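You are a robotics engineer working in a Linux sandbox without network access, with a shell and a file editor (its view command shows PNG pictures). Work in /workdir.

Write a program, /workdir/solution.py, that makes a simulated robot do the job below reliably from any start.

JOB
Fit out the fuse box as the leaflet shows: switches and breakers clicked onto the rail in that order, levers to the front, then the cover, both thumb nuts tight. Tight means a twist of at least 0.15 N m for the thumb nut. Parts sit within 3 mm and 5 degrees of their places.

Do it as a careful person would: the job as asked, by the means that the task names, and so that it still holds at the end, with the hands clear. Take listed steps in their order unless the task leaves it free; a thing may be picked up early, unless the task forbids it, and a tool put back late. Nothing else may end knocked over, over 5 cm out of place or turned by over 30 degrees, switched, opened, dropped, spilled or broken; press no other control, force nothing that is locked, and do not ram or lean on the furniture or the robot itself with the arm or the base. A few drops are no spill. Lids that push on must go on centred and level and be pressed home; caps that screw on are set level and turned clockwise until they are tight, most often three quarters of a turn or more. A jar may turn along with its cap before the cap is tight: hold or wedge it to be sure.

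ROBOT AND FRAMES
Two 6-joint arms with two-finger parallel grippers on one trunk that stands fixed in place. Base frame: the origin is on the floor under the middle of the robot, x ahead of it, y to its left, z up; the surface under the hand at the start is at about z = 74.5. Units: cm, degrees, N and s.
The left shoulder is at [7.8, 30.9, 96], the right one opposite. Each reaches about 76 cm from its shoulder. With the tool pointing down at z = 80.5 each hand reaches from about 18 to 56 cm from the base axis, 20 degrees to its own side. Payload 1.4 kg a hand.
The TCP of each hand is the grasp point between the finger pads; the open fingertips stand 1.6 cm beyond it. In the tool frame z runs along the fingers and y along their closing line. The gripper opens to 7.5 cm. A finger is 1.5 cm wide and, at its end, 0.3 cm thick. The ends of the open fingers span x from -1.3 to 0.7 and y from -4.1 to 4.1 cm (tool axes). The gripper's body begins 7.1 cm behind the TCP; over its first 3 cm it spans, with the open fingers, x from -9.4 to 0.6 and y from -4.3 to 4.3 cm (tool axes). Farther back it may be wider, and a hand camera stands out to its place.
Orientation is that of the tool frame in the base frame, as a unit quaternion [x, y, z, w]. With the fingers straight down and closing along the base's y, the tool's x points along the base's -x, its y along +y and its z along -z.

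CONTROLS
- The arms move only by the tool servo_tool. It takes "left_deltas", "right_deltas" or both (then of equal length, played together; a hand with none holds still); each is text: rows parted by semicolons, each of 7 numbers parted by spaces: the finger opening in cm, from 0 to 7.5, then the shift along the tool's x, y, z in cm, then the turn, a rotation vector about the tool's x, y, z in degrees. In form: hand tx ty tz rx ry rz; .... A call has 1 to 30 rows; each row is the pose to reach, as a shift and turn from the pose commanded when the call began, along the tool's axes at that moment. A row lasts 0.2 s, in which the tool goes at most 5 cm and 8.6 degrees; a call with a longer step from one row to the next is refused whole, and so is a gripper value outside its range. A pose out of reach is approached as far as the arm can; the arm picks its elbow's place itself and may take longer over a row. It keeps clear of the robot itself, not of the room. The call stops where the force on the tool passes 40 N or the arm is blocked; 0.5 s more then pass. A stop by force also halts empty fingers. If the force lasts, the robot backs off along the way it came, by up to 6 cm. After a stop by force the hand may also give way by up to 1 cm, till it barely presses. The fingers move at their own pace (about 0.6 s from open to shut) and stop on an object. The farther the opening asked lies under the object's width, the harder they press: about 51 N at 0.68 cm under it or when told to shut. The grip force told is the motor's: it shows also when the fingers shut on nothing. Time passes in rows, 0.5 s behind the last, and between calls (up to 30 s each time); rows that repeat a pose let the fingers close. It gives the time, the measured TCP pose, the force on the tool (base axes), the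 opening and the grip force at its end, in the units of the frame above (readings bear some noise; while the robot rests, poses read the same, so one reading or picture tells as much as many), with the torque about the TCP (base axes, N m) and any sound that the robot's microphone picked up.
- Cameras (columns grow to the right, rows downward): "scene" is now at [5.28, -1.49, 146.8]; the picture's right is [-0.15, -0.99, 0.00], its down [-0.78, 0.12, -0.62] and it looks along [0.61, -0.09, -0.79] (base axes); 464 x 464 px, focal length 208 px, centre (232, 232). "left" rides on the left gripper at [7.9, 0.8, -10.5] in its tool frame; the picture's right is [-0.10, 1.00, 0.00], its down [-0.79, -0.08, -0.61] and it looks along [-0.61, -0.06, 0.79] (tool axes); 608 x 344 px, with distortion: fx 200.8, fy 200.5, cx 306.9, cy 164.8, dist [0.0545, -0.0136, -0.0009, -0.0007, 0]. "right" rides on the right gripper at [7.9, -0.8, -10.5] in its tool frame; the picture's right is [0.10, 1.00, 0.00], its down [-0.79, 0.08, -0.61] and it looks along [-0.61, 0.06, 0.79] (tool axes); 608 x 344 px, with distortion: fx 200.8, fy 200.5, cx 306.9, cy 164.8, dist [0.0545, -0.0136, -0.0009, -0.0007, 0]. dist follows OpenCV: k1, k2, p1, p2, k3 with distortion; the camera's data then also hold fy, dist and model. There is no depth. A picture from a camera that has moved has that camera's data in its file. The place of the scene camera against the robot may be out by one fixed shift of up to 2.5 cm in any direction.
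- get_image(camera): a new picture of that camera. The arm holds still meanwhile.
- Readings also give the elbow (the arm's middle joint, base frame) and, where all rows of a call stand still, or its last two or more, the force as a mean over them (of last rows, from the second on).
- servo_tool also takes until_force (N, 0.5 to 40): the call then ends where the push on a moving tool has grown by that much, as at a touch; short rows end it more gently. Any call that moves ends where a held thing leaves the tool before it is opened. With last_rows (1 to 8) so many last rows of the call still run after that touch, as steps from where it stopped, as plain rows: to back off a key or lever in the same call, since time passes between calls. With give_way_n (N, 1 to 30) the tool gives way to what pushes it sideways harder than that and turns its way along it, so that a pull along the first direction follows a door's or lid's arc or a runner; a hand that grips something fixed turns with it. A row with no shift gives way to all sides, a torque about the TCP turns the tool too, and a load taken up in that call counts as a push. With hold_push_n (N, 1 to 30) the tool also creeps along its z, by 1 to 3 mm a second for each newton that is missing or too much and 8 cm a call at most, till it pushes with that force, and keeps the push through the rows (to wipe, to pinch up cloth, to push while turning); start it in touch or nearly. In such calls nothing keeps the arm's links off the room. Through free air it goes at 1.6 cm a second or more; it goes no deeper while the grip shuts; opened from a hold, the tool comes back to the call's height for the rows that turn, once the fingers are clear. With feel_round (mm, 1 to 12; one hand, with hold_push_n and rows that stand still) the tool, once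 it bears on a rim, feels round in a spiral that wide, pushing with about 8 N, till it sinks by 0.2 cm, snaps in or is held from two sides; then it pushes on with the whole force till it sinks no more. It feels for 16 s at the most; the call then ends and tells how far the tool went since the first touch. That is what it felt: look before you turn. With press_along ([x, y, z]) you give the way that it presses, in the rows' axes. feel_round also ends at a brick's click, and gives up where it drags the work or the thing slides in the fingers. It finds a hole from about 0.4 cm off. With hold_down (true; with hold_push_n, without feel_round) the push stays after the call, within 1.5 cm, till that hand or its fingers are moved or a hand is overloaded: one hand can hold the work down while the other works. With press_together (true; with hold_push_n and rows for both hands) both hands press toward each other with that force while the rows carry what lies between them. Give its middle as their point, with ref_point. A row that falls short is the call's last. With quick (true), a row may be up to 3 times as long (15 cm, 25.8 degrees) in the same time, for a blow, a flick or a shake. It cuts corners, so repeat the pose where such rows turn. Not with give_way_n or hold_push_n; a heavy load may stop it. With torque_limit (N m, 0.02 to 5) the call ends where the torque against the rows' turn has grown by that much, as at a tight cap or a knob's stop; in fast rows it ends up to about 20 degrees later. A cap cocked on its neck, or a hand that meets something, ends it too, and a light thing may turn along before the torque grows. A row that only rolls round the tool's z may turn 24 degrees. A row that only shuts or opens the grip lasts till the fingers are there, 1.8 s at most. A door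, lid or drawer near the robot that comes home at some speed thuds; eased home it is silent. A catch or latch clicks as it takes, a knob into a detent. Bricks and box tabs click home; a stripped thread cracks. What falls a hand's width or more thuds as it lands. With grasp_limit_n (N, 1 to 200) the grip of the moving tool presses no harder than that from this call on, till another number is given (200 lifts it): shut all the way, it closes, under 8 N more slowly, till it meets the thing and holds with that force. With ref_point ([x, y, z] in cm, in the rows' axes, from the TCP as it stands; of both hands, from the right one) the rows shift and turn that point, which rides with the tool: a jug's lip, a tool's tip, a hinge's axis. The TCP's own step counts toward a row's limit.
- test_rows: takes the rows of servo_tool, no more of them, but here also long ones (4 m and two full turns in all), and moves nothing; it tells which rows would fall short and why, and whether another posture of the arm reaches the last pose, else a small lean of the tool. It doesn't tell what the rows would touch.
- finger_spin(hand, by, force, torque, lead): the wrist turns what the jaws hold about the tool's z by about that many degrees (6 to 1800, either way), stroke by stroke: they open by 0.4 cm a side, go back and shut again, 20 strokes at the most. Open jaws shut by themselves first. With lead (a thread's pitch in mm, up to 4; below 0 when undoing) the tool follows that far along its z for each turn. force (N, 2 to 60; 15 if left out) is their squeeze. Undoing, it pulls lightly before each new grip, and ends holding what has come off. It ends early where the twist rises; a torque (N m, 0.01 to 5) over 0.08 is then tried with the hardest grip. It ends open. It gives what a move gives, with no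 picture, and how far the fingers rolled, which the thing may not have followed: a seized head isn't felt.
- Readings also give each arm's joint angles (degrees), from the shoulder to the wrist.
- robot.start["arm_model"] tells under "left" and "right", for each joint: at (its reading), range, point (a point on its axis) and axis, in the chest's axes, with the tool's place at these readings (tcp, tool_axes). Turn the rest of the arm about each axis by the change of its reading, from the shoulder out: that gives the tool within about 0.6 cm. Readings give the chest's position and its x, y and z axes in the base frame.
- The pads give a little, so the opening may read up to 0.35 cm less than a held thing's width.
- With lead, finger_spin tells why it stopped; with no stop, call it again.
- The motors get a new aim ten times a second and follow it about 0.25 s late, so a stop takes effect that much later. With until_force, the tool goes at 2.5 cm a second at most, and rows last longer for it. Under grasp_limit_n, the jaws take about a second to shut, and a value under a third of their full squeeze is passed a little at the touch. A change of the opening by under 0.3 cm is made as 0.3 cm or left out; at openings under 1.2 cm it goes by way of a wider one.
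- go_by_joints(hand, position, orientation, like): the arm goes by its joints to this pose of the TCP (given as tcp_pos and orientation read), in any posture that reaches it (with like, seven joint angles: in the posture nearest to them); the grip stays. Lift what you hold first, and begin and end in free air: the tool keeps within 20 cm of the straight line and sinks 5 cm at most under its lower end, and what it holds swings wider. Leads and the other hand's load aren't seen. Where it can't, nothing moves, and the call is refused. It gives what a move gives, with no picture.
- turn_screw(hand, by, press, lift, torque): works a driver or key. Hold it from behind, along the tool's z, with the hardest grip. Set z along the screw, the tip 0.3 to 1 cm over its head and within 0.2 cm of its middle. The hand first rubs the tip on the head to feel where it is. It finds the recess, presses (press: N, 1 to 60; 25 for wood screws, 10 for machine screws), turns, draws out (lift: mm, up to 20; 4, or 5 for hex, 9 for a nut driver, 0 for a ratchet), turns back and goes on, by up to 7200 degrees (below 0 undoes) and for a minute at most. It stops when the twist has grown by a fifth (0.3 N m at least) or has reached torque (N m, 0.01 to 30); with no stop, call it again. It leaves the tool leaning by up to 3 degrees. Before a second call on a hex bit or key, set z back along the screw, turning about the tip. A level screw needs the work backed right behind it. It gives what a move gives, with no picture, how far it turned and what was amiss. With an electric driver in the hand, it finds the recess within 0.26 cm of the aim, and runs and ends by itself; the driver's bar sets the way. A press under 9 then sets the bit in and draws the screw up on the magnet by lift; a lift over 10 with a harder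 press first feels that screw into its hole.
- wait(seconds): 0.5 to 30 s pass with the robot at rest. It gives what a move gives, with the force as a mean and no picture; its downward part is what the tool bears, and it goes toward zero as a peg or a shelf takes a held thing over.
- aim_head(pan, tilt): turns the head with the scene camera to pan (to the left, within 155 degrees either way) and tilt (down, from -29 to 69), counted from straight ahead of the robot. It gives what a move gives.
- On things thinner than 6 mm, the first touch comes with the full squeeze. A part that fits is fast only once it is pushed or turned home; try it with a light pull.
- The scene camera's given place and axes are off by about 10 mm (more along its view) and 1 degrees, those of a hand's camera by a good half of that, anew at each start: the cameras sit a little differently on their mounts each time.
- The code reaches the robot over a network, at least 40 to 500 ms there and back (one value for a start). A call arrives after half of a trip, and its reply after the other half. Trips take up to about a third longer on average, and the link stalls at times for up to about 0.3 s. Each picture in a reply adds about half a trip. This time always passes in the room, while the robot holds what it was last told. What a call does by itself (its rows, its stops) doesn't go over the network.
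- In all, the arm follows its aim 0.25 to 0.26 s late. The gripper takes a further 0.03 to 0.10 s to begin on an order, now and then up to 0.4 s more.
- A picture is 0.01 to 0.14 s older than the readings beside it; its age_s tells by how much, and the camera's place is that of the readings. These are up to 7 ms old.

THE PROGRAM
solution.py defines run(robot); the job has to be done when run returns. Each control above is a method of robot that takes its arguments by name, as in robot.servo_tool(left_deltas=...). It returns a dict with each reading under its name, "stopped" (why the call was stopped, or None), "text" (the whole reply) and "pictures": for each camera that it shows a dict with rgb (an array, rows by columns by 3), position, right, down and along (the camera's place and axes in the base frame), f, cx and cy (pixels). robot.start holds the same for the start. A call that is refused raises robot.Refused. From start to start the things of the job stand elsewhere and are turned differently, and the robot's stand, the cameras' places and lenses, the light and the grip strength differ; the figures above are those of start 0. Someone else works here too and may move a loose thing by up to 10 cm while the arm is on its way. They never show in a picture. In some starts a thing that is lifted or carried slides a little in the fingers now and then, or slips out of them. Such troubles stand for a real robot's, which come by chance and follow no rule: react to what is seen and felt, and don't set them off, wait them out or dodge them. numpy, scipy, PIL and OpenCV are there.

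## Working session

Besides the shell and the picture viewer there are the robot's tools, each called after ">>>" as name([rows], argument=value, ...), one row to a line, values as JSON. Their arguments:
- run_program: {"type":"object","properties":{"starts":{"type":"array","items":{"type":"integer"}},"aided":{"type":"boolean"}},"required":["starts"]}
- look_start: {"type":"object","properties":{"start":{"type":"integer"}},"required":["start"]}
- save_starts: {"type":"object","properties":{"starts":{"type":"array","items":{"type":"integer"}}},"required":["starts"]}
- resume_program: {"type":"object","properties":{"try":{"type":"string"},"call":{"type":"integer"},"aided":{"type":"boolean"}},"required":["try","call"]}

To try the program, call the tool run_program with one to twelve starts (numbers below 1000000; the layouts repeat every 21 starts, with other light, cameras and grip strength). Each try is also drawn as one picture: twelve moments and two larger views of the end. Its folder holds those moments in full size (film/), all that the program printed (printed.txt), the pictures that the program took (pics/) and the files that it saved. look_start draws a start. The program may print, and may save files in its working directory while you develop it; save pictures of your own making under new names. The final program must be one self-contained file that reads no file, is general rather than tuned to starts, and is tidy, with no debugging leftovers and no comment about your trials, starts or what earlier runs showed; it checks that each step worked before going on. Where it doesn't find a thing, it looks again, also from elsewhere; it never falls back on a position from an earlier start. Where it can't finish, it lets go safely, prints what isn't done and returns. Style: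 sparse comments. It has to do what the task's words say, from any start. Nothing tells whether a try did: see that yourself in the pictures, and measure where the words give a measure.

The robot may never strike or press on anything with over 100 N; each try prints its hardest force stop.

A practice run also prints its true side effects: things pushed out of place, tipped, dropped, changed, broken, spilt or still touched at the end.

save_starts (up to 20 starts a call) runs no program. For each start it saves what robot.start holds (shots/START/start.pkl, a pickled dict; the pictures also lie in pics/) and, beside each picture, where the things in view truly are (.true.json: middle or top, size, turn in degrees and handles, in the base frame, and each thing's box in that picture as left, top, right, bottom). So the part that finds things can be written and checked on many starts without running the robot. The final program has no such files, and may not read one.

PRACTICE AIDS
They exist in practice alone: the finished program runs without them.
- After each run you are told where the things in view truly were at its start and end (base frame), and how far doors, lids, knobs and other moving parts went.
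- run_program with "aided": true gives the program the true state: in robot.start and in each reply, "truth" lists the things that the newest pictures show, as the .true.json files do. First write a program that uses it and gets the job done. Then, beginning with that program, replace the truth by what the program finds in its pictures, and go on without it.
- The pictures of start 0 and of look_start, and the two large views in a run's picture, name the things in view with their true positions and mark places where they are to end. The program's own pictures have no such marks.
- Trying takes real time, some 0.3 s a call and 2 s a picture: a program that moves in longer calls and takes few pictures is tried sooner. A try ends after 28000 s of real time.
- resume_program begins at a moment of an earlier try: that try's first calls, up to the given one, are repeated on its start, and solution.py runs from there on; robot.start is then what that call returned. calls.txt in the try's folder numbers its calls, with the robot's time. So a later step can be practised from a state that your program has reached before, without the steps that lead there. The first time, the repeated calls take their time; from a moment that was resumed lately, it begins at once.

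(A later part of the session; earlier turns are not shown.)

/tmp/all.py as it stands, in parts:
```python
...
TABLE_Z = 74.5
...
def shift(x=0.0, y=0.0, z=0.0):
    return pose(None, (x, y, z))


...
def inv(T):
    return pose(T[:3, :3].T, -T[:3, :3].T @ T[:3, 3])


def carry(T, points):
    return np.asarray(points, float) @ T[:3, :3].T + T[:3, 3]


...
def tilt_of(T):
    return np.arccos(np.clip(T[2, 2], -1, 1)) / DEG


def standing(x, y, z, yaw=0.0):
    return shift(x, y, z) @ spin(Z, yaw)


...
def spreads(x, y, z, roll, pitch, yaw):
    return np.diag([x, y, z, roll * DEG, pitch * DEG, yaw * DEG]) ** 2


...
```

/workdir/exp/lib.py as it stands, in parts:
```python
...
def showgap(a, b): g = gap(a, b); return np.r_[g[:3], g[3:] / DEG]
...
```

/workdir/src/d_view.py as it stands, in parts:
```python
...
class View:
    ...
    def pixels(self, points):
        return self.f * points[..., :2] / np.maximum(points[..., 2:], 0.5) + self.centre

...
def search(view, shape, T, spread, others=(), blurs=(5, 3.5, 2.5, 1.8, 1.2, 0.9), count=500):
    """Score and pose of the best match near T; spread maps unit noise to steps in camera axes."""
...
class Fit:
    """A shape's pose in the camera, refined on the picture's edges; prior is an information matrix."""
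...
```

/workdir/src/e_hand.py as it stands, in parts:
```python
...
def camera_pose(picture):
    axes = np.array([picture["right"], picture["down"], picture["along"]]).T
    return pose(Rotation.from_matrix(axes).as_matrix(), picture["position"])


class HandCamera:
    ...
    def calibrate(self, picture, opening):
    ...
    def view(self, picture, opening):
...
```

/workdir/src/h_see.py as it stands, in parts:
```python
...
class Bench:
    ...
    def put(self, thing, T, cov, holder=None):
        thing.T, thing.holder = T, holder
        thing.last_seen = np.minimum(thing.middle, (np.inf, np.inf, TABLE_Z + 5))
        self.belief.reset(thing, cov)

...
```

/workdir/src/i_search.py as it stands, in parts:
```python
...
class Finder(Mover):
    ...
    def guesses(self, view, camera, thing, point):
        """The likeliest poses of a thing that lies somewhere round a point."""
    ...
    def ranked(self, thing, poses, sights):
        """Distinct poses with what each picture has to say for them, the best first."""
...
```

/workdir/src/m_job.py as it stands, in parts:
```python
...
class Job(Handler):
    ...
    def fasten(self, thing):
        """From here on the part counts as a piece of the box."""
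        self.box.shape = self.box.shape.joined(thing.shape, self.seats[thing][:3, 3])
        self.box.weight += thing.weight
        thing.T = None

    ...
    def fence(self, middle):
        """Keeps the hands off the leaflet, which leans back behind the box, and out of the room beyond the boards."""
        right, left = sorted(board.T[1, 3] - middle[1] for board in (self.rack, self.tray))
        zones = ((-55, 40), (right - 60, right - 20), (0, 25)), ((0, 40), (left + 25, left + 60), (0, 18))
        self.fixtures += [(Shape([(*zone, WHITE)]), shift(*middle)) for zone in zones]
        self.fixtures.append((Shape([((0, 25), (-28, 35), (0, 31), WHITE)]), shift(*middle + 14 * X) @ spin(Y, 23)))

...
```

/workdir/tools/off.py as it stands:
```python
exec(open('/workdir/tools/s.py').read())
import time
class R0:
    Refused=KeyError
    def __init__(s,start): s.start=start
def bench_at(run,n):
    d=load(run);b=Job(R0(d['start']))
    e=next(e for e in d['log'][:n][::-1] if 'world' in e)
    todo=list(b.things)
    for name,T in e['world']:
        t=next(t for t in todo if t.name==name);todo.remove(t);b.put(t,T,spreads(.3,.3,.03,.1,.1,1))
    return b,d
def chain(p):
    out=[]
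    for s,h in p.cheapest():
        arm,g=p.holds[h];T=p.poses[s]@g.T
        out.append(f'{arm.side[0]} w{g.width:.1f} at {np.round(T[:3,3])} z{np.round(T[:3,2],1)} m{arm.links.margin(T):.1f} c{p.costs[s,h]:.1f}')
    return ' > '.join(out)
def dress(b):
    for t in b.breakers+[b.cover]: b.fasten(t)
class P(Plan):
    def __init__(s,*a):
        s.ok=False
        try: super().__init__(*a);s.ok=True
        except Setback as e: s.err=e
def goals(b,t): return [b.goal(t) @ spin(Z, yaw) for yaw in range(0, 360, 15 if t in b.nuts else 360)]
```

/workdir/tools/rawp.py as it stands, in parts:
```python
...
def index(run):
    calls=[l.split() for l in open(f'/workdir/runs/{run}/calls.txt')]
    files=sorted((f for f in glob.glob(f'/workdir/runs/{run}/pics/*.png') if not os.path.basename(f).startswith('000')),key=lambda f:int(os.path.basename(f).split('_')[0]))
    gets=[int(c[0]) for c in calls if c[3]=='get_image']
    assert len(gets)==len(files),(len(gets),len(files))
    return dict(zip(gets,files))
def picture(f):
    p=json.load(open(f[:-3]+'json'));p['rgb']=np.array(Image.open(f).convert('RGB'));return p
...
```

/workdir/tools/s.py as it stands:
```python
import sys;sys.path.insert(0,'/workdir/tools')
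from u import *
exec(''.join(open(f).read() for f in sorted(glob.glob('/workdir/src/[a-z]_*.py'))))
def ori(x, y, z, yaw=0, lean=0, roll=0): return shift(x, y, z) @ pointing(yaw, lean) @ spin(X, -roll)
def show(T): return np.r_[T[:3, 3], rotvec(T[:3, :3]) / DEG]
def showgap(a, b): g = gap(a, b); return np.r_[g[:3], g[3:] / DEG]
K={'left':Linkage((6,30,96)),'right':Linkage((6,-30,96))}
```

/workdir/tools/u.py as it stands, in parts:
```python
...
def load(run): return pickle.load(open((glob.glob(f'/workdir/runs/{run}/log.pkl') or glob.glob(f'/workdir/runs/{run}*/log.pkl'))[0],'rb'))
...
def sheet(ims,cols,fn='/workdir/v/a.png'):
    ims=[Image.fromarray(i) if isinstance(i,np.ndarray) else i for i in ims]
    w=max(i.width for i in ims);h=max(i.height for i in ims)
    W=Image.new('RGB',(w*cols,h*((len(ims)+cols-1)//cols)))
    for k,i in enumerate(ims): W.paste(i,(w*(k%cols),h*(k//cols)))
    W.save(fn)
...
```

```bash
cd /workdir; cat tools/rawp.py tools/re53.py; cat exp/e12.py; cat tools/b.sh; ls runs | tail -12; ls runs/029_start64
```

```text
# rawp.py run scale cols call... : pictures of a clean run, by call number
import sys;sys.path.insert(0,'/workdir/tools')
from u import *
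import os,json
def index(run):
    calls=[l.split() for l in open(f'/workdir/runs/{run}/calls.txt')]
    files=sorted((f for f in glob.glob(f'/workdir/runs/{run}/pics/*.png') if not os.path.basename(f).startswith('000')),key=lambda f:int(os.path.basename(f).split('_')[0]))
    gets=[int(c[0]) for c in calls if c[3]=='get_image']
    assert len(gets)==len(files),(len(gets),len(files))
    return dict(zip(gets,files))
def picture(f):
    p=json.load(open(f[:-3]+'json'));p['rgb']=np.array(Image.open(f).convert('RGB'));return p
if __name__=='__main__':
    ix=index(sys.argv[1]);sc=float(sys.argv[2]);ims=[]
    for n in sys.argv[4:]:
        im=np.array(Image.open(ix[int(n)]).convert('RGB'))[0:260,110:510][::-1,::-1]
        im=cv2.resize(im,None,fx=sc,fy=sc,interpolation=cv2.INTER_CUBIC);cv2.putText(im,n,(3,12),0,.45,(255,255,0));ims.append(im)
    sheet(ims,int(sys.argv[3]))
exec(open('/workdir/tools/off.py').read())
from rawp import index,picture
import os
b=Job(R0(pickle.load(open('shots/11/start.pkl','rb'))));ix=index('024_start53');arm=b.left
p0=picture('runs/024_start53/pics/'+sorted(f for f in os.listdir('runs/024_start53/pics') if f.endswith('left.png'))[1])
arm.camera.samples=[]
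for n in (262,268,282): arm.camera.calibrate(picture(ix[n]),7.5)
c=spreads(.3,.3,.03,.1,.1,1)
b.put(b.box,shift(38.5,-2,TABLE_Z),c);b.put(b.rack,standing(51.4,34.6,TABLE_Z,6),c);b.put(b.tray,standing(53.2,-46.2,TABLE_Z,-4),c);b.put(b.breakers[6],standing(45.4,36.7,75.65,6),c)
for t in b.breakers[:5]: b.fasten(t)
t=b.breakers[5];NS=(262,264,268,282,331,333,337,398,400,404)
views={n:arm.camera.view(picture(ix[n]),7.5) for n in NS}
if not os.path.exists('v/cams53.pkl'):
    cams={}
    for n,v in views.items():
        cam=inv(camera_pose(picture(ix[n])))
        f=max((Fit(v,b.box.shape,search(v,b.box.shape,cam@shift(dx,dy)@b.box.T,np.sqrt(spreads(1.5,1.5,1.5,4,4,4)))[1]) for dx in (-2,0,2) for dy in (-2,0,2)),key=lambda f:f.merit)
        cams[n]=f.T@inv(b.box.T);print(n,round(f.quality,2),showgap(inv(cam),inv(cams[n])))
    pickle.dump(cams,open('v/cams53.pkl','wb'))
cams=pickle.load(open('v/cams53.pkl','rb'))
if __name__=='__main__':
  for group in ((262,264,268,282),(331,333,337)):
    sights,rank=[],[]
    for n in group:
        v,cam=views[n],cams[n];t0=time.time();sights=sights[-3:]+[(v,cam)]
        g=b.guesses(v,cam,t,np.array([32,21,77.]))
        rank=b.ranked(t,[T for T,_ in rank[:4]]+g,sights)
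        print(n,[tuple(l.round()[:2].tolist()) for l in b.leads(v,cam,t)],len(g),' '.join(f'{carry(T,t.shape.middle).round(1)} t{tilt_of(T):.0f} x{T[2,0]:.1f} {v.round(1)};' for T,v in rank[:3]),'%.0fs'%(time.time()-t0))
AM = {'left': {'point': [[6.0, 30.0, -4.09], [7.53, 31.29, 0.0], [7.53, 31.29, 0.0], [8.9, 32.44, 26.34], [28.08, 48.6, 29.1], [31.15, 51.19, 21.74], [28.13, 48.7, 18.17]]}, 'right': {'point': [[6.0, -30.0, -4.09], [7.48, -28.65, 0.0], [7.48, -28.65, 0.0], [12.41, -24.15, 25.54], [30.72, -7.44, 30.2], [33.68, -4.74, 22.83], [30.79, -7.39, 19.27]]}}

def main(robot):
    st = dict(robot.start); st.update(robot.wait(seconds=0.5)); st['arm_model'] = AM
    st['pictures'] = {c: robot.get_image(camera=c)['pictures'][c] for c in ('left', 'right', 'scene')}
    robot.start = st
    b = make(robot); seed(b, robot)
    if b.box.T is None: b.put(b.box, b.cover.T @ shift(z=-RIM), spreads(.3, .3, .03, .1, .1, 1))
    b.fence(np.array([54, -7.5, TABLE_Z])); b.home = b.box.T; b.left.busy = False
    for part in b.breakers + [b.cover]: b.fasten(part)
    b.home = shift(54, -7.5, TABLE_Z); b.find_nuts()
    _release, _over, todo = b.release, b.over, [1]
    def release(arm, *a):
        if todo and arm.held is b.nuts[0]:
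            todo.pop(); note('TRIAL catch')
            arm.move(spin(Z, -60, arm.held.middle) @ arm.tool, force=-2 * Z, pace=1)
            b.doubted = [b.box]; raise Setback('injected')
        return _release(arm, *a)
    b.release = release
    b.over = lambda thing, *a: shift(-0.17, 0) @ _over(thing, *a)
    for nut in b.nuts: print(b.persist(b.fit_nut, nut))
    print(b.persist(b.return_box, b.box)); b.stand_clear()
#!/bin/bash
cd /workdir; cat src/[a-z]_*.py exp/lib.py exp/$1.py > solution.py; python3 -m pyflakes solution.py 2>/dev/null; python3 -c "import ast;ast.parse(open('solution.py').read())"
025_start49
025_start51
025_start52
025_start54
027_start47
028_start47
029_start55
029_start57
029_start58
029_start59
029_start64
029_start71
calls.txt
film
film.png
pics
printed.txt
solution.py
```

```bash
cd /workdir; cat runs/029_start64/printed.txt | tail -30; cat tools/off.py; sed -n 425,530p runs/029_start64/calls.txt | cut -c1-70
```

```text
thumb nut, try 1: the fingers did not get round the thumb nut
thumb nut, try 2: the thumb nut is not where it should be
thumb nut, try 3: the thumb nut lies awkwardly
thumb nut, try 4: the thumb nut can't be gripped where it is
thumb nut, try 5: the thumb nut can't be gripped where it is
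thumb nut, try 6: the thumb nut can't be gripped where it is
thumb nut, try 7: the thumb nut can't be gripped where it is
thumb nut, try 8: the thumb nut is not where it should be
thumb nut, try 9: the thumb nut can't be gripped where it is
thumb nut, try 10: the thumb nut can't be gripped where it is
thumb nut, try 11: the thumb nut can't be gripped where it is
thumb nut, try 12: the thumb nut can't be gripped where it is
thumb nut, try 13: the thumb nut can't be gripped where it is
thumb nut, try 14: the thumb nut can't be gripped where it is
Not done: tighten the second nut
exec(open('/workdir/tools/s.py').read())
import time
class R0:
    Refused=KeyError
    def __init__(s,start): s.start=start
def bench_at(run,n):
    d=load(run);b=Job(R0(d['start']))
    e=next(e for e in d['log'][:n][::-1] if 'world' in e)
    todo=list(b.things)
    for name,T in e['world']:
        t=next(t for t in todo if t.name==name);todo.remove(t);b.put(t,T,spreads(.3,.3,.03,.1,.1,1))
    return b,d
def chain(p):
    out=[]
    for s,h in p.cheapest():
        arm,g=p.holds[h];T=p.poses[s]@g.T
        out.append(f'{arm.side[0]} w{g.width:.1f} at {np.round(T[:3,3])} z{np.round(T[:3,2],1)} m{arm.links.margin(T):.1f} c{p.costs[s,h]:.1f}')
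    return ' > '.join(out)
def dress(b):
    for t in b.breakers+[b.cover]: b.fasten(t)
class P(Plan):
    def __init__(s,*a):
        s.ok=False
        try: super().__init__(*a);s.ok=True
        except Setback as e: s.err=e
def goals(b,t): return [b.goal(t) @ spin(Z, yaw) for yaw in range(0, 360, 15 if t in b.nuts else 360)]
425 1024.2 s servo_tool
426 1025.4 s servo_tool
427 1026.4 s servo_tool
428 1027.4 s servo_tool
429 1039.7 s finger_spin
430 1040.9 s servo_tool
431 1041.1 s get_image
432 1045.6 s servo_tool
433 1050.5 s servo_tool
434 1052.5 s servo_tool
435 1052.7 s get_image
436 1054.5 s servo_tool
437 1055.5 s servo_tool
438 1055.6 s get_image
439 1057.0 s servo_tool
440 1058.2 s servo_tool
441 1059.2 s servo_tool
442 1060.3 s servo_tool
443 1061.5 s servo_tool
444 1062.8 s servo_tool
445 1063.8 s servo_tool
446 1065.9 s servo_tool
447 1069.2 s servo_tool
448 1070.0 s servo_tool
449 1070.2 s get_image
450 1077.7 s servo_tool
451 1077.8 s get_image
452 1088.7 s servo_tool
453 1088.8 s get_image
454 1101.1 s servo_tool
455 1101.2 s get_image
456 1113.0 s servo_tool
457 1115.0 s servo_tool
458 1115.2 s get_image
459 1116.9 s servo_tool
460 1118.2 s servo_tool
461 1119.2 s servo_tool
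462 1120.0 s servo_tool
463 1123.1 s servo_tool
464 1123.2 s get_image
465 1130.3 s servo_tool
466 1130.4 s get_image
467 1141.7 s servo_tool
468 1141.8 s get_image
469 1153.4 s servo_tool
470 1153.5 s get_image
471 1162.2 s servo_tool
472 1164.2 s servo_tool
473 1164.3 s get_image
474 1166.3 s servo_tool
475 1167.4 s servo_tool
476 1171.8 s servo_tool
477 1173.0 s servo_tool
478 1174.3 s servo_tool
479 1175.3 s servo_tool
480 1178.3 s servo_tool
481 1181.4 s servo_tool
482 1181.5 s get_image
483 1193.1 s servo_tool
484 1195.1 s servo_tool
485 1195.2 s get_image
486 1205.1 s servo_tool
487 1205.2 s get_image
488 1218.5 s servo_tool
489 1218.6 s get_image
490 1231.5 s servo_tool
491 1231.6 s get_image
492 1243.9 s servo_tool
493 1244.0 s get_image
494 1255.6 s servo_tool
495 1255.7 s get_image
496 1265.1 s servo_tool
497 1265.2 s get_image
498 1279.9 s servo_tool
499 1280.1 s get_image
500 1293.2 s servo_tool
501 1293.3 s get_image
502 1306.7 s servo_tool
503 1306.8 s get_image
504 1314.6 s servo_tool
505 1314.7 s get_image
506 1324.4 s servo_tool
507 1324.5 s get_image
508 1337.1 s servo_tool
509 1337.2 s get_image
510 1351.3 s servo_tool
511 1351.4 s get_image
512 1364.8 s servo_tool
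513 1364.9 s get_image
514 1377.7 s servo_tool
515 1377.8 s get_image
516 1390.8 s servo_tool
517 1390.9 s get_image
518 1400.7 s servo_tool
519 1403.0 s servo_tool
520 1403.1 s get_image
521 1412.0 s servo_tool
522 1412.1 s get_image
523 1420.7 s servo_tool
524 1420.9 s get_image
525 1430.3 s servo_tool
526 1430.4 s get_image
527 1440.6 s servo_tool
528 1442.7 s servo_tool
529 1442.8 s get_image
530 1451.5 s servo_tool
```

```bash
cd /workdir; python3 - <<'E'
import sys;sys.path.insert(0,'tools')
from rawp import index
ix=index('029_start64');print([k for k in ix if 420<k<540])
E
cat exp/lib.py; cat exp/e7.py
```

```text
[424, 431, 435, 438, 449, 451, 453, 455, 458, 464, 466, 468, 470, 473, 482, 485, 487, 489, 491, 493, 495, 497, 499, 501, 503, 505, 507, 509, 511, 513, 515, 517, 520, 522, 524, 526, 529, 531, 533, 535, 538]


import pickle, time, traceback
np.set_printoptions(precision=2, suppress=True, linewidth=200)
LOG, NOTES = [], []
def note(*a):
    NOTES.append(f'[{len(LOG)}] ' + ' '.join(str(np.round(x, 2)) if isinstance(x, (float, np.floating)) else str(x) for x in a))
def show(T): return np.r_[T[:3, 3], rotvec(T[:3, :3]) / DEG]
def showgap(a, b): g = gap(a, b); return np.r_[g[:3], g[3:] / DEG]
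def ori(x, y, z, yaw=0, lean=0, roll=0): return shift(x, y, z) @ pointing(yaw, lean) @ spin(X, -roll)
class Spy:
    def __init__(s, robot): s._r = robot; s.start = robot.start; s.Refused = robot.Refused; s.truth = {}; s.eat(robot.start)
    def eat(s, r):
        n = 0
        for t in r.get('truth') or []:
            k = t['name']
            if k == 'thumb nut': k += str(n); n += 1
            s.truth[k] = t
    def __getattr__(s, k):
        def call(**kw):
            r = getattr(s._r, k)(**kw); s.eat(r)
            LOG.append(dict(tag=k, kw=kw, r=r))
            txt = ' | '.join(l for l in r['text'].split('\n') if not l.startswith(('clock', 'left_', 'right_', 'chest', 'head', 'left joints', 'right joints', 'stopped in', 'truth')))
            side = kw.get('hand') or ('left' if 'left_deltas' in kw else 'right')
            if k in ('get_image', 'aim_head'): note('pic', *kw.values())
            else: note(k[:5], side[0], 't=%.1f' % r['clock'], r[side + '_tcp_pos'], 'F', r.get(side + '_mean force', r[side + '_force']), 'g', r[side + '_grip_width'], r[side + '_grasp_force'], {a: b for a, b in kw.items() if 'deltas' not in a} or '', r['stopped'] or '', txt[:300])
            return r
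        return call
def true_pose(robot, name):
    for k, t in robot.truth.items():
        if k == name or k.split()[0] + ' part' == name or (name == 'cover' and k == 'fuse box cover'):
            if name == 'cover' and k == 'cover board': continue
            return standing(t['centre'][0], t['centre'][1], t['foot_top_z'][0], t['yaw'] + 90)
FITS = []
_fit = Fit.__init__
def fit_init(self, view, shape, T, others=(), prior=None, expected=None, *a, **k):
    _fit(self, view, shape, T, others, prior, expected, *a, **k)
    s = gap(expected, self.T) if expected is not None else None
    self.chi = s @ prior @ s if s is not None else 0; FITS.append(self)
Fit.__init__ = fit_init
_track = Bench.track
def track(self, arm, view, thing, *a, **k):
    t0 = time.process_time(); before = inv(arm.tool) @ thing.place; FITS.clear()
    ok = _track(self, arm, view, thing, *a, **k)
    fit = max(FITS, key=lambda f: f.quality)
    LOG[-1].setdefault('fits', []).append((thing.name, fit.T, carry(fit.T, fit.outline.points), fit.hits, fit.outline.sure))
    LOG[-1].update(mount=arm.camera.tool, tool=arm.tool, read=arm.read, width=arm.width, world=[(t.name, t.place) for t in self.known()])
    note('   fit' if ok else '   NOFIT', thing.name, *['q%.2f/%d/x%d' % (f.quality, f.count, f.chi) for f in FITS], 'at', show(thing.place), 'chg', showgap(before, inv(arm.tool) @ thing.place), '%.1fs' % (time.process_time() - t0))
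    return ok
Bench.track = track
_play = Arm.play
def play(self, *a, **k):
    try: return _play(self, *a, **k)
    finally: LOG[-1].update(cmd=self.command, read=self.read, side=self.side)
Arm.play = play
_plan = Plan.__init__
def plan(self, bench, thing, *a, **k):
    t0 = time.process_time(); _plan(self, bench, thing, *a, **k)
    out = []
    for s, h in self.cheapest():
        arm, g = self.holds[h]; T = self.poses[s] @ g.T
        out.append(f'{arm.side[0]} w{g.width:.1f} at {np.round(T[:3, 3])} z{np.round(T[:3, 2], 1)} m{arm.links.margin(T):.1f} c{self.costs[s, h]:.1f}')
    note('PLAN', thing.name, ' > '.join(out), len(self.openings), '%.1fs' % (time.process_time() - t0))
Plan.__init__ = plan
_sb = Setback.__init__
def sb(self, *a): _sb(self, *a); note('SETBACK', *a)
Setback.__init__ = sb
def run(robot):
    try: main(Spy(robot))
    except Exception: note(traceback.format_exc()); print(traceback.format_exc()[-900:])
    finally:
        pickle.dump(dict(start=robot.start, log=LOG), open('log.pkl', 'wb')); open('notes.txt', 'w').write('\n'.join(NOTES))
def seed(b, robot):
    for t in b.things:
        T = true_pose(robot, t.name + (str(b.nuts.index(t)) if t in b.nuts else ''))
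        if T is not None: b.put(t, T, spreads(.3, .3, .03, .1, .1, 1))
def mv(x=0, y=0, z=0): return np.array([x, y, z, 0, 0, 0.])
def tru(robot, name):
    B = true_pose(robot, 'fuse box')
    if B is None: return ''
    for k, t in robot.truth.items():
        if k == name or k.split()[0] + ' part' == name or (name == 'cover' and k == 'fuse box cover'):
            return f"TRUE {carry(inv(B), t['centre'])} yaw {t['yaw'] - robot.truth['fuse box']['yaw']} tilt {t['tilt']} box {B[:2, 3]} {yaw_of(B):.0f}"
_ranked = Finder.ranked
def ranked(self, thing, poses, sights):
    r = _ranked(self, thing, poses, sights)
    note('   RANK', thing.name, len(poses), *[f'{carry(T, thing.shape.middle).round(1)} t{tilt_of(T):.0f} y{yaw_of(T):.0f} {v.round(1)};' for T, v in r[:3]], 'cpu %.0f' % time.process_time())
    return r
Finder.ranked = ranked
def make(robot, tries=5):
    b = Job(robot); _check = b.check
    def check(arm, *things):
        try: _check(arm, *things)
        finally:
            t = arm.held or things[0]
            if t.grips and b.box.T is not None: note('REL', t.name, show(b.offset(t)), *([tru(robot, 'thumb nut%d' % k) for k in (0, 1)] if t in b.nuts else [tru(robot, t.name)]))
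            elif not t.grips: note('BOX', show(t.T), tru(robot, 'fuse box'))
    b.check = check
    _p = b.persist
    def persist(step, thing): note('STEP', step.__name__, thing.name); return _p(step, thing, tries)
    b.persist = persist
    return b
def main(robot):
    b = make(robot, 8); b.work(); print(len(LOG), 'calls', 'cpu %.0f' % time.process_time(), 'MB', __import__('resource').getrusage(0).ru_maxrss // 1024)
```

```bash
cd /workdir; python3 tools/rawp.py 029_start64 1.3 3 473 482 485 487 489 491
```

```text
(no output)
```

View /workdir/v/a.png

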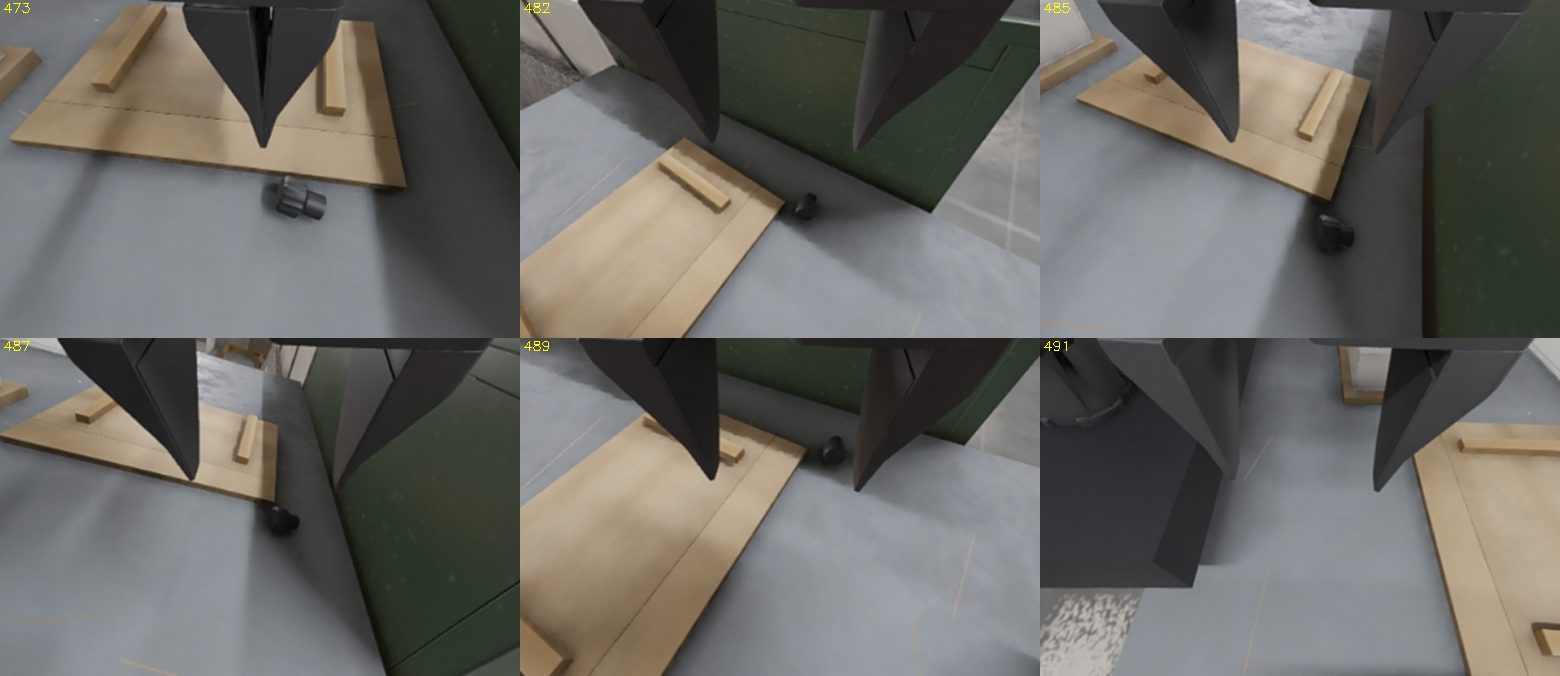

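```bash
cd /workdir; cat > tools/re64.py <<'E'
exec(open('/workdir/tools/off.py').read())
from rawp import index,picture
import os,json
b=Job(R0(pickle.load(open('shots/1/start.pkl','rb'))));ix=index('029_start64');arm=b.right
arm.camera.samples=[]
for n in (449,451,453,482): arm.camera.calibrate(picture(ix[n]),7.5)
tr=json.load(open(sorted(glob.glob('shots/1/pics/*scene*.true.json'))[0]))
tr=tr if isinstance(tr,list) else tr['things']
for t in tr: print(t['name'],t['centre'],t['yaw'])
E
python3 tools/re64.py; cat tools/s.py; ls shots/ | tr '\n' ' '
```

```text
fuse box cover [49.3, -36.0, 77.5] -92.0
red main switch [51.6, 36.5, 79.3] -91.0
orange safety switch [52.0, 51.5, 79.3] -91.0
purple breaker [40.1, 41.3, 79.3] -91.0
yellow breaker [40.4, 52.8, 79.3] -91.0
blue breaker [51.8, 44.0, 79.3] -91.0
black breaker [40.0, 35.8, 79.3] -91.0
green breaker [40.3, 47.1, 79.3] -91.0
thumb nut [37.6, -30.5, 76.6] -171.0
thumb nut [35.0, -42.9, 75.6] 179.0
breaker board [46.0, 44.1, 75.3] -91.0
fuse box [49.0, -2.5, 78.8] -90.0
cover board [47.3, -35.9, 75.5] -92.0
import sys;sys.path.insert(0,'/workdir/tools')
from u import *
exec(''.join(open(f).read() for f in sorted(glob.glob('/workdir/src/[a-z]_*.py'))))
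def ori(x, y, z, yaw=0, lean=0, roll=0): return shift(x, y, z) @ pointing(yaw, lean) @ spin(X, -roll)
def show(T): return np.r_[T[:3, 3], rotvec(T[:3, :3]) / DEG]
def showgap(a, b): g = gap(a, b); return np.r_[g[:3], g[3:] / DEG]
K={'left':Linkage((6,30,96)),'right':Linkage((6,-30,96))}
0 1 10 11 12 13 14 15 16 17 18 19 2 20 21 22 23 24 25 29 3 32 35 39 4 47 5 6 7 8 9 
```

>>> save_starts(starts=[64])

```text
shots/64: start.pkl, pics/000_scene.true.json, pics/000_right.true.json, pics/000_left.true.json
```

```bash
cd /workdir; cat > tools/re64.py <<'E'
exec(open('/workdir/tools/off.py').read())
from rawp import index,picture
import os,json
b=Job(R0(pickle.load(open('shots/64/start.pkl','rb'))));ix=index('029_start64');arm=b.right
arm.camera.samples=[]
for n in (449,451,453,482): arm.camera.calibrate(picture(ix[n]),7.5)
c=spreads(.3,.3,.03,.1,.1,1)
b.put(b.box,shift(38.5,-2,TABLE_Z),c);b.put(b.rack,standing(46,44.1,TABLE_Z,-1),c);b.put(b.tray,standing(47.3,-35.9,TABLE_Z,-2),c)
b.fence(np.array([49,-2.5,TABLE_Z]))
dress(b);b.fasten(b.nuts[0])
t=b.nuts[1];NS=(449,451,453,455,464,466,468,470,482,485,487,489)
views={n:arm.camera.view(picture(ix[n]),7.5) for n in NS}
if not os.path.exists('v/cams64.pkl'):
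    cams={}
    for n,v in views.items():
        cam=inv(camera_pose(picture(ix[n])))
        f=max((Fit(v,b.tray.shape,search(v,b.tray.shape,cam@shift(dx,dy)@b.tray.T,np.sqrt(spreads(1.5,1.5,1.5,4,4,4)))[1]) for dx in (-2,0,2) for dy in (-2,0,2)),key=lambda f:f.merit)
        cams[n]=f.T@inv(b.tray.T);print(n,round(f.quality,2),showgap(inv(cam),inv(cams[n])))
    pickle.dump(cams,open('v/cams64.pkl','wb'))
cams=pickle.load(open('v/cams64.pkl','rb'))
if __name__=='__main__':
  for group in ((449,451,453,455),(464,466,468,470),(482,485,487,489)):
    sights,rank=[],[]
    for n in group:
        v,cam=views[n],cams[n];t0=time.time();sights=sights[-3:]+[(v,cam)]
        g=b.guesses(v,cam,t,np.array([34,-48,77.]))
        rank=b.ranked(t,[T for T,_ in rank[:4]]+g,sights)
        print(n,len(g),' '.join(f'{carry(T,t.shape.middle).round(1)} t{tilt_of(T):.0f} z{T[:2,2].round(1)} {v.round(1)};' for T,v in rank[:3]),'%.0fs'%(time.time()-t0))
E
python3 tools/re64.py
```

```text
449 0.87 [-0.23 -0.21  0.07  2.04  0.36  1.26]
451 0.82 [-0.69 -0.27 -0.41  1.26 -0.11  0.97]
453 0.94 [-0.15 -0.22 -0.1   1.42  0.82  1.4 ]
455 0.99 [0.17 0.39 1.02 2.22 1.19 0.92]
464 0.88 [-0.85 -0.09 -0.25  1.88 -0.54  0.94]
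466 0.82 [-0.72 -0.3  -0.46  1.3  -0.16  0.94]
468 0.94 [-0.11 -0.18 -0.    1.35  1.03  1.36]
470 0.99 [0.06 0.33 0.95 2.35 1.05 1.11]
482 0.94 [-0.6  -0.15 -0.04  2.35 -0.6   1.27]
485 0.83 [-0.01 -0.22 -0.12  1.26  0.68  0.83]
487 0.93 [-0.11 -0.16 -0.2   1.38  0.52  1.22]
489 0.88 [ 3.73 -1.69  6.47  3.15 11.54  0.99]
449 11 [ 35.  -43.   75.7] t72 z[0.1 0.9] [1.2]; 4s
451 46 [ 34.6 -43.   75.5] t73 z[0.1 0.9] [1.2 0.4]; [ 34.  -42.9  76.9] t53 z[-0.   0.8] [0.4 0.9]; [ 34.1 -42.5  76.4] t116 z[0.3 0.9] [0.7 0.5]; 8s
453 55 [ 34.9 -42.   75.5] t73 z[0.1 1. ] [1.2 0.5 0.4]; [ 33.8 -41.9  76.5] t53 z[0.  0.8] [0.4 0.8 0.5]; [ 34.1 -41.9  76.3] t110 z[0.4 0.8] [0.7 0.5 0.1]; 8s
455 32 [ 34.9 -42.7  76.2] t73 z[0.2 0.9] [ 1.1 -0.3  0.4  2.1]; [ 34.9 -42.4  76.4] t53 z[0.1 0.8] [0.3 0.7 0.6 1.4]; [ 34.8 -42.3  76.9] t152 z[0.2 0.4] [-0.4  0.5 -0.3  2.4]; 5s
464 17 [ 34.7 -43.   75.5] t72 z[0.1 0.9] [1.3]; [ 34.6 -42.9  75.7] t124 z[0.5 0.7] [1.3]; [ 35.  -41.3  75.7] t165 z[-0.  -0.2] [0.1]; 4s
466 54 [ 34.7 -43.   75.4] t74 z[0.1 0.9] [1.2 0.4]; [ 34.4 -42.1  75.1] t126 z[0.5 0.6] [1.2 0.2]; [ 34.  -43.   76.8] t53 z[-0.   0.8] [0.4 0.9]; 8s
468 25 [ 35.  -41.9  75.5] t75 z[0.1 1. ] [1.3 0.6 0.6]; [ 33.9 -41.8  76.6] t118 z[0.6 0.6] [ 0.8 -0.3  0.9]; [ 34.  -41.9  76.5] t106 z[0.5 0.8] [0.6 0.5 0.1]; 4s
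470 30 [ 34.9 -42.7  76.1] t73 z[0.2 0.9] [ 1.2 -0.2  0.6  2.2]; [ 34.8 -42.4  76.8] t59 z[0.1 0.8] [0.4 0.6 0.3 1.4]; [ 34.8 -42.4  76.9] t153 z[0.2 0.4] [-0.5  0.5 -0.5  2.3]; 6s
482 6 [ 34.9 -48.6  75.6] t99 z[ 1.  -0.2] [0.5]; [ 35.6 -49.3  75.6] t88 z[-0.2  1. ] [0.2]; 7s
485 14 [ 34.9 -48.6  75.6] t99 z[ 1.  -0.2] [ 0.5 -0.2]; [ 33.2 -51.   76.5] t56 z[-0.3  0.8] [-0.4  0.4]; 7s
487 26 [ 31.6 -50.3  77.7] t67 z[-0.6  0.7] [-0.1 -0.2  0.8]; [ 33.2 -51.   76.5] t56 z[-0.3  0.8] [ 0.2  0.5 -0.3]; [ 34.9 -48.6  75.6] t99 z[ 1.  -0.2] [ 0.5 -0.2 -0.2]; 9s
489 1 [ 33.2 -51.   76.5] t56 z[-0.3  0.8] [ 0.2  0.5 -0.3 -0.3]; 8s
```

```bash
cd /workdir; cat tools/u.py; python3 - <<'E'
import json,glob
tr=json.load(open('shots/64/pics/000_scene.true.json'))
tr=tr if isinstance(tr,list) else tr['things']
print([t for t in tr if 'nut' in t['name']])
E
cat > /tmp/t1.py <<'E'
__name__='x'
exec(open('/workdir/tools/re64.py').read())
ims=[]
for n,p in [(449,(35,-42.9,75.7)),(451,(35,-42.9,75.7)),(453,(35,-42.9,75.7)),(455,(35,-42.9,75.7))]+[(n,(33.9,-51,75.7)) for n in (482,485,487)]:
    v,cam=views[n],cams[n];u=v.pixels(carry(cam,np.array(p,float))).round().astype(int)
    im=v.image[u[1]-30:u[1]+30,u[0]-30:u[0]+30];print(n,np.percentile(im.mean(2),[2,10,30,50,90]).round())
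    im=np.clip(255*(im/200)**0.55,0,255).astype(np.uint8)[::-1,::-1]
    ims.append(cv2.resize(im,None,fx=6,fy=6,interpolation=cv2.INTER_CUBIC))
sheet(ims,4)
E
python3 /tmp/t1.py
```

```text
import pickle,glob,numpy as np,cv2
from PIL import Image,ImageDraw
np.set_printoptions(precision=2,suppress=True,linewidth=200)
def load(run): return pickle.load(open((glob.glob(f'/workdir/runs/{run}/log.pkl') or glob.glob(f'/workdir/runs/{run}*/log.pkl'))[0],'rb'))
def pics(d):
    out=[];last=d['start']
    for i,e in enumerate(d['log']):
        if 'clock' in e['r']: last=e['r']
        for cam,p in e['r'].get('pictures',{}).items(): out.append(dict(i=i+1,tag=e['tag'],cam=cam,p=p,rd=last,truth=e['r'].get('truth')))
    return out
def sheet(ims,cols,fn='/workdir/v/a.png'):
    ims=[Image.fromarray(i) if isinstance(i,np.ndarray) else i for i in ims]
    w=max(i.width for i in ims);h=max(i.height for i in ims)
    W=Image.new('RGB',(w*cols,h*((len(ims)+cols-1)//cols)))
    for k,i in enumerate(ims): W.paste(i,(w*(k%cols),h*(k//cols)))
    W.save(fn)
def zoom(rgb,box,sc,gamma=1,ticks=20):
    x0,y0,x1,y1=box
    a=(255*(rgb[y0:y1,x0:x1]/255.)**gamma).astype(np.uint8)
    im=Image.fromarray(a).resize((int((x1-x0)*sc),int((y1-y0)*sc)),Image.BICUBIC);D=ImageDraw.Draw(im)
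    if ticks:
        for x in range(-(-x0//ticks)*ticks,x1,ticks):
            D.text(((x-x0+.5)*sc+2,0),str(x),fill='yellow')
            for y in range(-(-y0//ticks)*ticks,y1,ticks):
                u,v=(x-x0+.5)*sc,(y-y0+.5)*sc;D.ellipse((u-1,v-1,u+1,v+1),fill='red')
        for y in range(-(-y0//ticks)*ticks,y1,ticks): D.text((0,(y-y0+.5)*sc),str(y),fill='yellow')
    return im
[{'name': 'thumb nut', 'centre': [37.6, -30.5, 76.6], 'size': [2.4, 2.4, 2.9], 'yaw': -171.0, 'tilt': 90, 'foot_top_z': [75.4, 77.8], 'box': [326, 244, 334, 255]}, {'name': 'thumb nut', 'centre': [35.0, -42.9, 75.6], 'size': [2.4, 2.4, 2.9], 'yaw': 179.0, 'tilt': 75, 'foot_top_z': [73.6, 77.6], 'box': [363, 256, 375, 265]}]
449 [ 40.  56. 109. 136. 162.]
451 [ 42.  65. 111. 135. 165.]
453 [ 35.  58. 120. 137. 163.]
455 [ 34.  60. 107. 129. 155.]
482 [ 20.  29.  50.  55. 117.]
485 [16. 23. 39. 53. 76.]
487 [ 16.  26.  53.  61. 111.]
```

View /workdir/v/a.png

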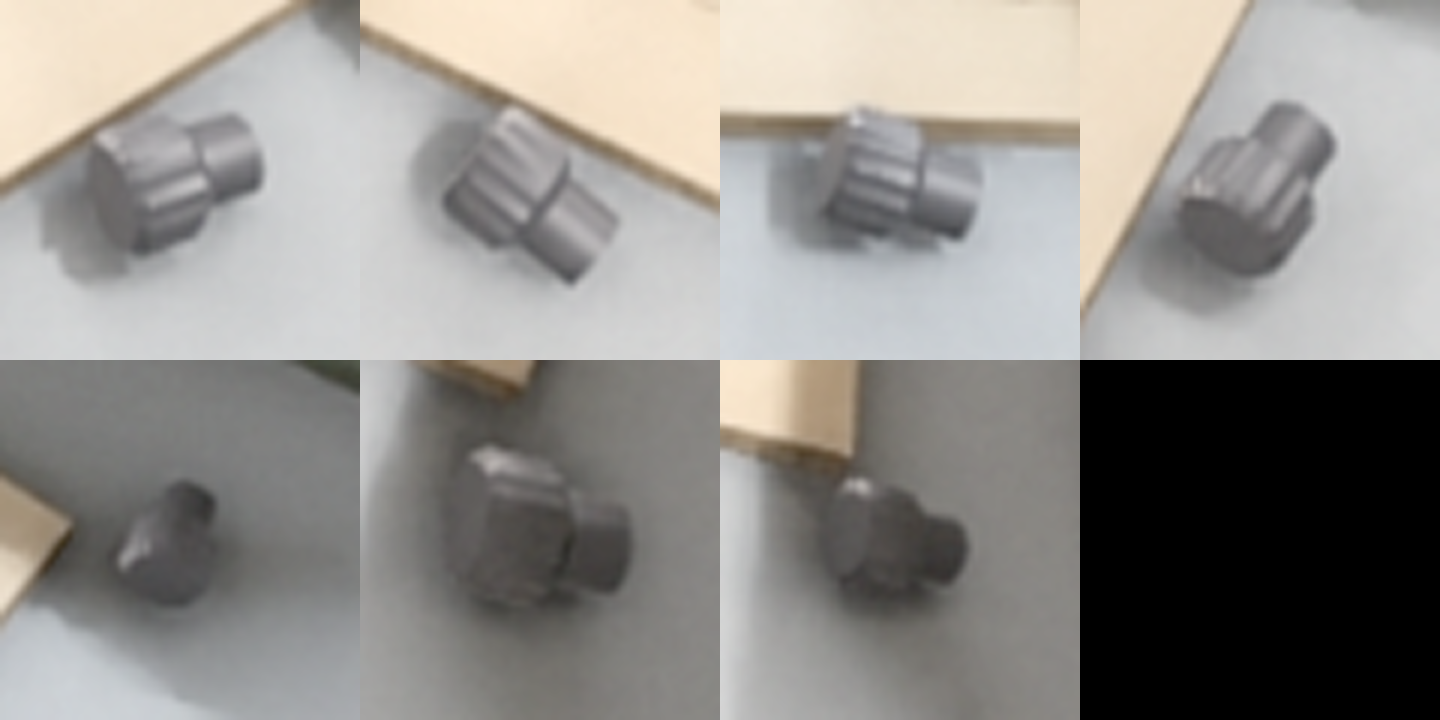

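```bash
cd /workdir; cat src/e_hand.py; cat > /tmp/t2.py <<'E'
__name__='x'
exec(open('/workdir/tools/re64.py').read())
for gain in (1,1.7,2.5,3.5):
    sights,rank=[],[]
    for n in (482,485,487):
        v=arm.camera.view(picture(ix[n]),7.5);v.image=v.image*gain;cam=cams[n];t0=time.time();sights=sights[-3:]+[(v,cam)]
        g=b.guesses(v,cam,t,np.array([34,-48,77.]))
        rank=b.ranked(t,[T for T,_ in rank[:4]]+g,sights)
        print(gain,n,len(g),' '.join(f'{carry(T,t.shape.middle).round(1)} t{tilt_of(T):.0f} z{T[:2,2].round(1)} {v.round(1)};' for T,v in rank[:3]),'%.0fs'%(time.time()-t0))
E
python3 /tmp/t2.py
```

```text
# Corners of a finger's outline in the tool frame, y counted from the pad, and samples per edge.
FINGER = np.array([[0.6, 2.49, -5.2], [0.53, 2.08, -4.0], [0.49, 0.73, -0.66], [0.55, 0.31, 1.6], [0.82, -0.07, 1.62],
                   [-0.66, -0.035, 1.63], [-2.79, 0.07, -0.6], [-4.44, 0.195, -2.4]])
FINGER_SAMPLES = (3, 12, 6, 1, 2, 8, 8)


class Fingers(Outline):
    def __init__(self, opening):
        points, directions = [], []
        for side in (1, -1):
            corners = (FINGER + Y * opening / 2) * (1, side, 1)
            for a, b, n in zip(corners, corners[1:], FINGER_SAMPLES):
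                points.append(np.linspace(a, b, n + 2)[1:-1])
                directions.append(np.tile(unit(b - a) * side, (n, 1)))
        self.points, self.directions = np.vstack(points), np.vstack(directions)
        self.sure = self.worth = np.ones(len(self.points), bool)
        self.step = np.tile(X, (len(self.points), 1))


def camera_pose(picture):
    axes = np.array([picture["right"], picture["down"], picture["along"]]).T
    return pose(Rotation.from_matrix(axes).as_matrix(), picture["position"])


class HandCamera:
    """Finds from the fingers' outlines where the tool lies in the camera's frame."""
    PRIOR = np.diag(1 / np.array([0.4, 0.4, 0.7] + [0.6 * DEG] * 3) ** 2)

    def __init__(self, picture, read, opening):
        self.nominal = self.tool = inv(camera_pose(picture)) @ read
        self.samples = []
        self.calibrate(picture, opening)

    def calibrate(self, picture, opening):
        self.samples.append((View(picture), Fingers(opening)))
        random, T = np.random.default_rng(0), self.nominal.copy()
        for blur, width in ((4, 0.6), (2.5, 0.25), (1.5, 0.1)):
            places = T[:3, 3] + width * random.normal(size=(1500, 3)) * (1, 1, 1.5)
            turns = np.tile(T[:3, :3], (len(places), 1, 1))
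            scores = sum(fingers.scores(view, turns, places, blur) for view, fingers in self.samples)
            T[:3, 3] = places[scores.argmax()]
        for reach in (4, 3, 3, 2, 2, 1.5, 1.5):
            slopes, offset, weight = map(np.concatenate, zip(*(f.match(view, T, reach) for view, f in self.samples)))
            weighted = slopes.T * weight * robust(offset, 1.2 * reach) * 4 / np.sqrt(len(self.samples))
            T = nudged(T, np.linalg.solve(weighted @ slopes + self.PRIOR,
                                          weighted @ offset + self.PRIOR @ gap(T, self.nominal)))
        self.tool = T
        for view, _ in self.samples:
            view.blurs.clear()

    def view(self, picture, opening):
        view = View(picture)
        blade = np.vstack([FINGER[:3], FINGER[6:], [(0.8, 0, -0.6), (0.8, 0, -6), (-9, 0.3, -4.5), (-9, 2.5, -6)]])
        for side, part in itertools.product((1, -1), (blade, FINGER[2:7])):
            view.hide(carry(self.tool, (part + Y * opening / 2) * (1, side, 1)), 3)
        half = max(5.0, opening / 2 + 2.6)
        view.hide(carry(self.tool, list(itertools.product((-9.4, 0.7), (-half, half), (-11, -5.2)))), 3)
        return view
1 482 6 [ 34.9 -48.6  75.6] t99 z[ 1.  -0.2] [0.5]; [ 35.6 -49.3  75.6] t88 z[-0.2  1. ] [0.2]; 7s
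1 485 14 [ 34.9 -48.6  75.6] t99 z[ 1.  -0.2] [ 0.5 -0.2]; [ 33.2 -51.   76.5] t56 z[-0.3  0.8] [-0.4  0.4]; 7s
1 487 26 [ 31.6 -50.3  77.7] t67 z[-0.6  0.7] [-0.1 -0.2  0.8]; [ 33.2 -51.   76.5] t56 z[-0.3  0.8] [ 0.2  0.5 -0.3]; [ 34.9 -48.6  75.6] t99 z[ 1.  -0.2] [ 0.5 -0.2 -0.2]; 8s
1.7 482 35 [ 33.3 -50.9  76.1] t111 z[-0.6  0.7] [0.8]; [ 33.5 -51.2  75.3] t86 z[-0.6  0.8] [0.4]; [ 33.3 -50.9  76. ] t2 z[-0. -0.] [0.3]; 4s
1.7 485 37 [ 33.3 -51.   76.4] t59 z[-0.3  0.8] [0.1 0.6]; [ 33.3 -51.2  76.2] t1 z[ 0. -0.] [0.4 0.2]; [ 33.3 -50.9  76.1] t111 z[-0.6  0.7] [ 0.8 -0.3]; 7s
1.7 487 56 [ 31.5 -50.3  77.8] t66 z[-0.6  0.7] [ 0.4 -0.2  0.7]; [ 33.  -50.7  76.4] t67 z[-0.4  0.8] [0.1 0.6 0. ]; [ 32.6 -50.8  76.1] t3 z[ 0. -0.] [0.3 0.2 0.1]; 8s
2.5 482 39 [ 33.3 -50.9  76. ] t111 z[-0.6  0.7] [0.8]; [ 33.4 -51.1  75.9] t170 z[-0.2  0. ] [0.8]; [ 33.6 -51.2  75.3] t92 z[-0.6  0.8] [0.5]; 3s
2.5 485 39 [ 32.9 -50.   76.9] t27 z[-0.4 -0.3] [0.6 0.6]; [ 33.3 -51.   76.4] t60 z[-0.3  0.8] [0.3 0.8]; [ 33.9 -51.   75.6] t91 z[-0.6  0.8] [0.6 0. ]; 6s
2.5 487 55 [ 31.4 -50.3  77.8] t67 z[-0.6  0.7] [ 0.2 -0.1  1.1]; [ 33.3 -51.   76.4] t60 z[-0.3  0.8] [ 0.3  0.8 -0. ]; [ 32.1 -50.4  76.6] t29 z[-0.4 -0.3] [0.6 0.3 0.2]; 6s
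3.5 482 37 [ 33.4 -51.1  75.9] t170 z[-0.2  0. ] [0.9]; [ 33.4 -50.9  76. ] t112 z[-0.6  0.7] [0.8]; [ 33.6 -51.2  75.3] t93 z[-0.6  0.8] [0.7]; 3s
3.5 485 38 [ 33.8 -51.2  75.5] t66 z[-0.5  0.8] [0.8 0.8]; [ 33.6 -51.2  75.3] t93 z[-0.6  0.8] [ 0.8 -0. ]; [ 33.4 -51.1  75.9] t170 z[-0.2  0. ] [ 0.9 -0.2]; 2s
3.5 487 58 [ 33.6 -51.   75.7] t71 z[-0.5  0.8] [0.7 0.8 0.2]; [ 31.4 -50.2  77.9] t67 z[-0.6  0.7] [ 0.3 -0.   1.2]; [ 33.1 -50.9  75.7] t11 z[-0.2 -0.1] [0.3 0.7 0.4]; 5s
```

```bash
cd /workdir; nproc; cp -r src v/src_029; cat tools/ed.py; ls runs/*/log.pkl | wc -l; du -sh runs; ls -la runs/*/log.pkl | tail -40 | awk '{print $5,$9}'; cat tools/nutlog.py
```

```text
2
def sub(p,*pairs):
    s=open(p).read()
    for a,b in pairs:
        assert s.count(a)==1,(s.count(a),a)
        s=s.replace(a,b)
    open(p,'w').write(s)
def cut(p,a,b,new):
    s=open(p).read();i=s.index(a);j=s.index(b,i+1) if b else len(s)
    open(p,'w').write(s[:i]+new+s[j:])
71
6.8G	runs
83516288 runs/015_start14/log.pkl
84865571 runs/015_start2/log.pkl
94421501 runs/016_start1/log.pkl
84838647 runs/016_start18/log.pkl
80972141 runs/016_start5/log.pkl
70153326 runs/016_start8/log.pkl
87359112 runs/017_start22/log.pkl
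78392034 runs/017_start23/log.pkl
84972128 runs/017_start24/log.pkl
71717365 runs/017_start25/log.pkl
83493445 runs/017_start32/log.pkl
75598254 runs/017_start8/log.pkl
120383214 runs/018_start13/log.pkl
165673163 runs/018_start16/log.pkl
90683300 runs/018_start19/log.pkl
93355879 runs/018_start20/log.pkl
106979522 runs/018_start22/log.pkl
76311387 runs/018_start9/log.pkl
104358897 runs/019_start26/log.pkl
151646848 runs/019_start27/log.pkl
163433666 runs/019_start28/log.pkl
117479817 runs/019_start31/log.pkl
22681912 runs/019_start33/log.pkl
35735803 runs/019_start36/log.pkl
33220267 runs/020_start26/log.pkl
49403025 runs/020_start27/log.pkl
64687927 runs/021_start26/log.pkl
100524265 runs/021_start27/log.pkl
184035609 runs/021_start28/log.pkl
102416064 runs/021_start31/log.pkl
35243405 runs/021_start33/log.pkl
167604029 runs/021_start36/log.pkl
149979286 runs/022_start26/log.pkl
161066870 runs/022_start28/log.pkl
138098400 runs/022_start29/log.pkl
140362577 runs/022_start33/log.pkl
143311018 runs/022_start35/log.pkl
65396104 runs/022_start36/log.pkl
72545011 runs/027_start47/log.pkl
30451424 runs/028_start47/log.pkl
import re,sys,numpy as np
np.set_printoptions(precision=2,suppress=True,linewidth=200)
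stage=''
for l in open(f'/workdir/runs/{sys.argv[1]}/notes.txt'):
    if 'TRIAL' in l or 'SETBACK' in l or 'finge ' in l or 'heard' in l: print(l.strip()[:170]);stage=''
    if 'STAGE' in l: stage=l.split('STAGE')[1].strip()
    if 'REL thumb' in l:
        vs=[np.array(x.split(),float) for x in re.findall(r'\[([-\d. e+]+)\]',l)]
        tr=sorted((v for v in vs[2:] if len(v)==3),key=lambda v:-v[2])
        if vs[1][2]>-3 and tr and (stage or len(sys.argv)>2): print('  ',int(vs[0][0]),stage,vs[1][:5],'true',tr[0]-(0,11.8*np.sign(tr[0][1]),8.9),'box',vs[-1])
```

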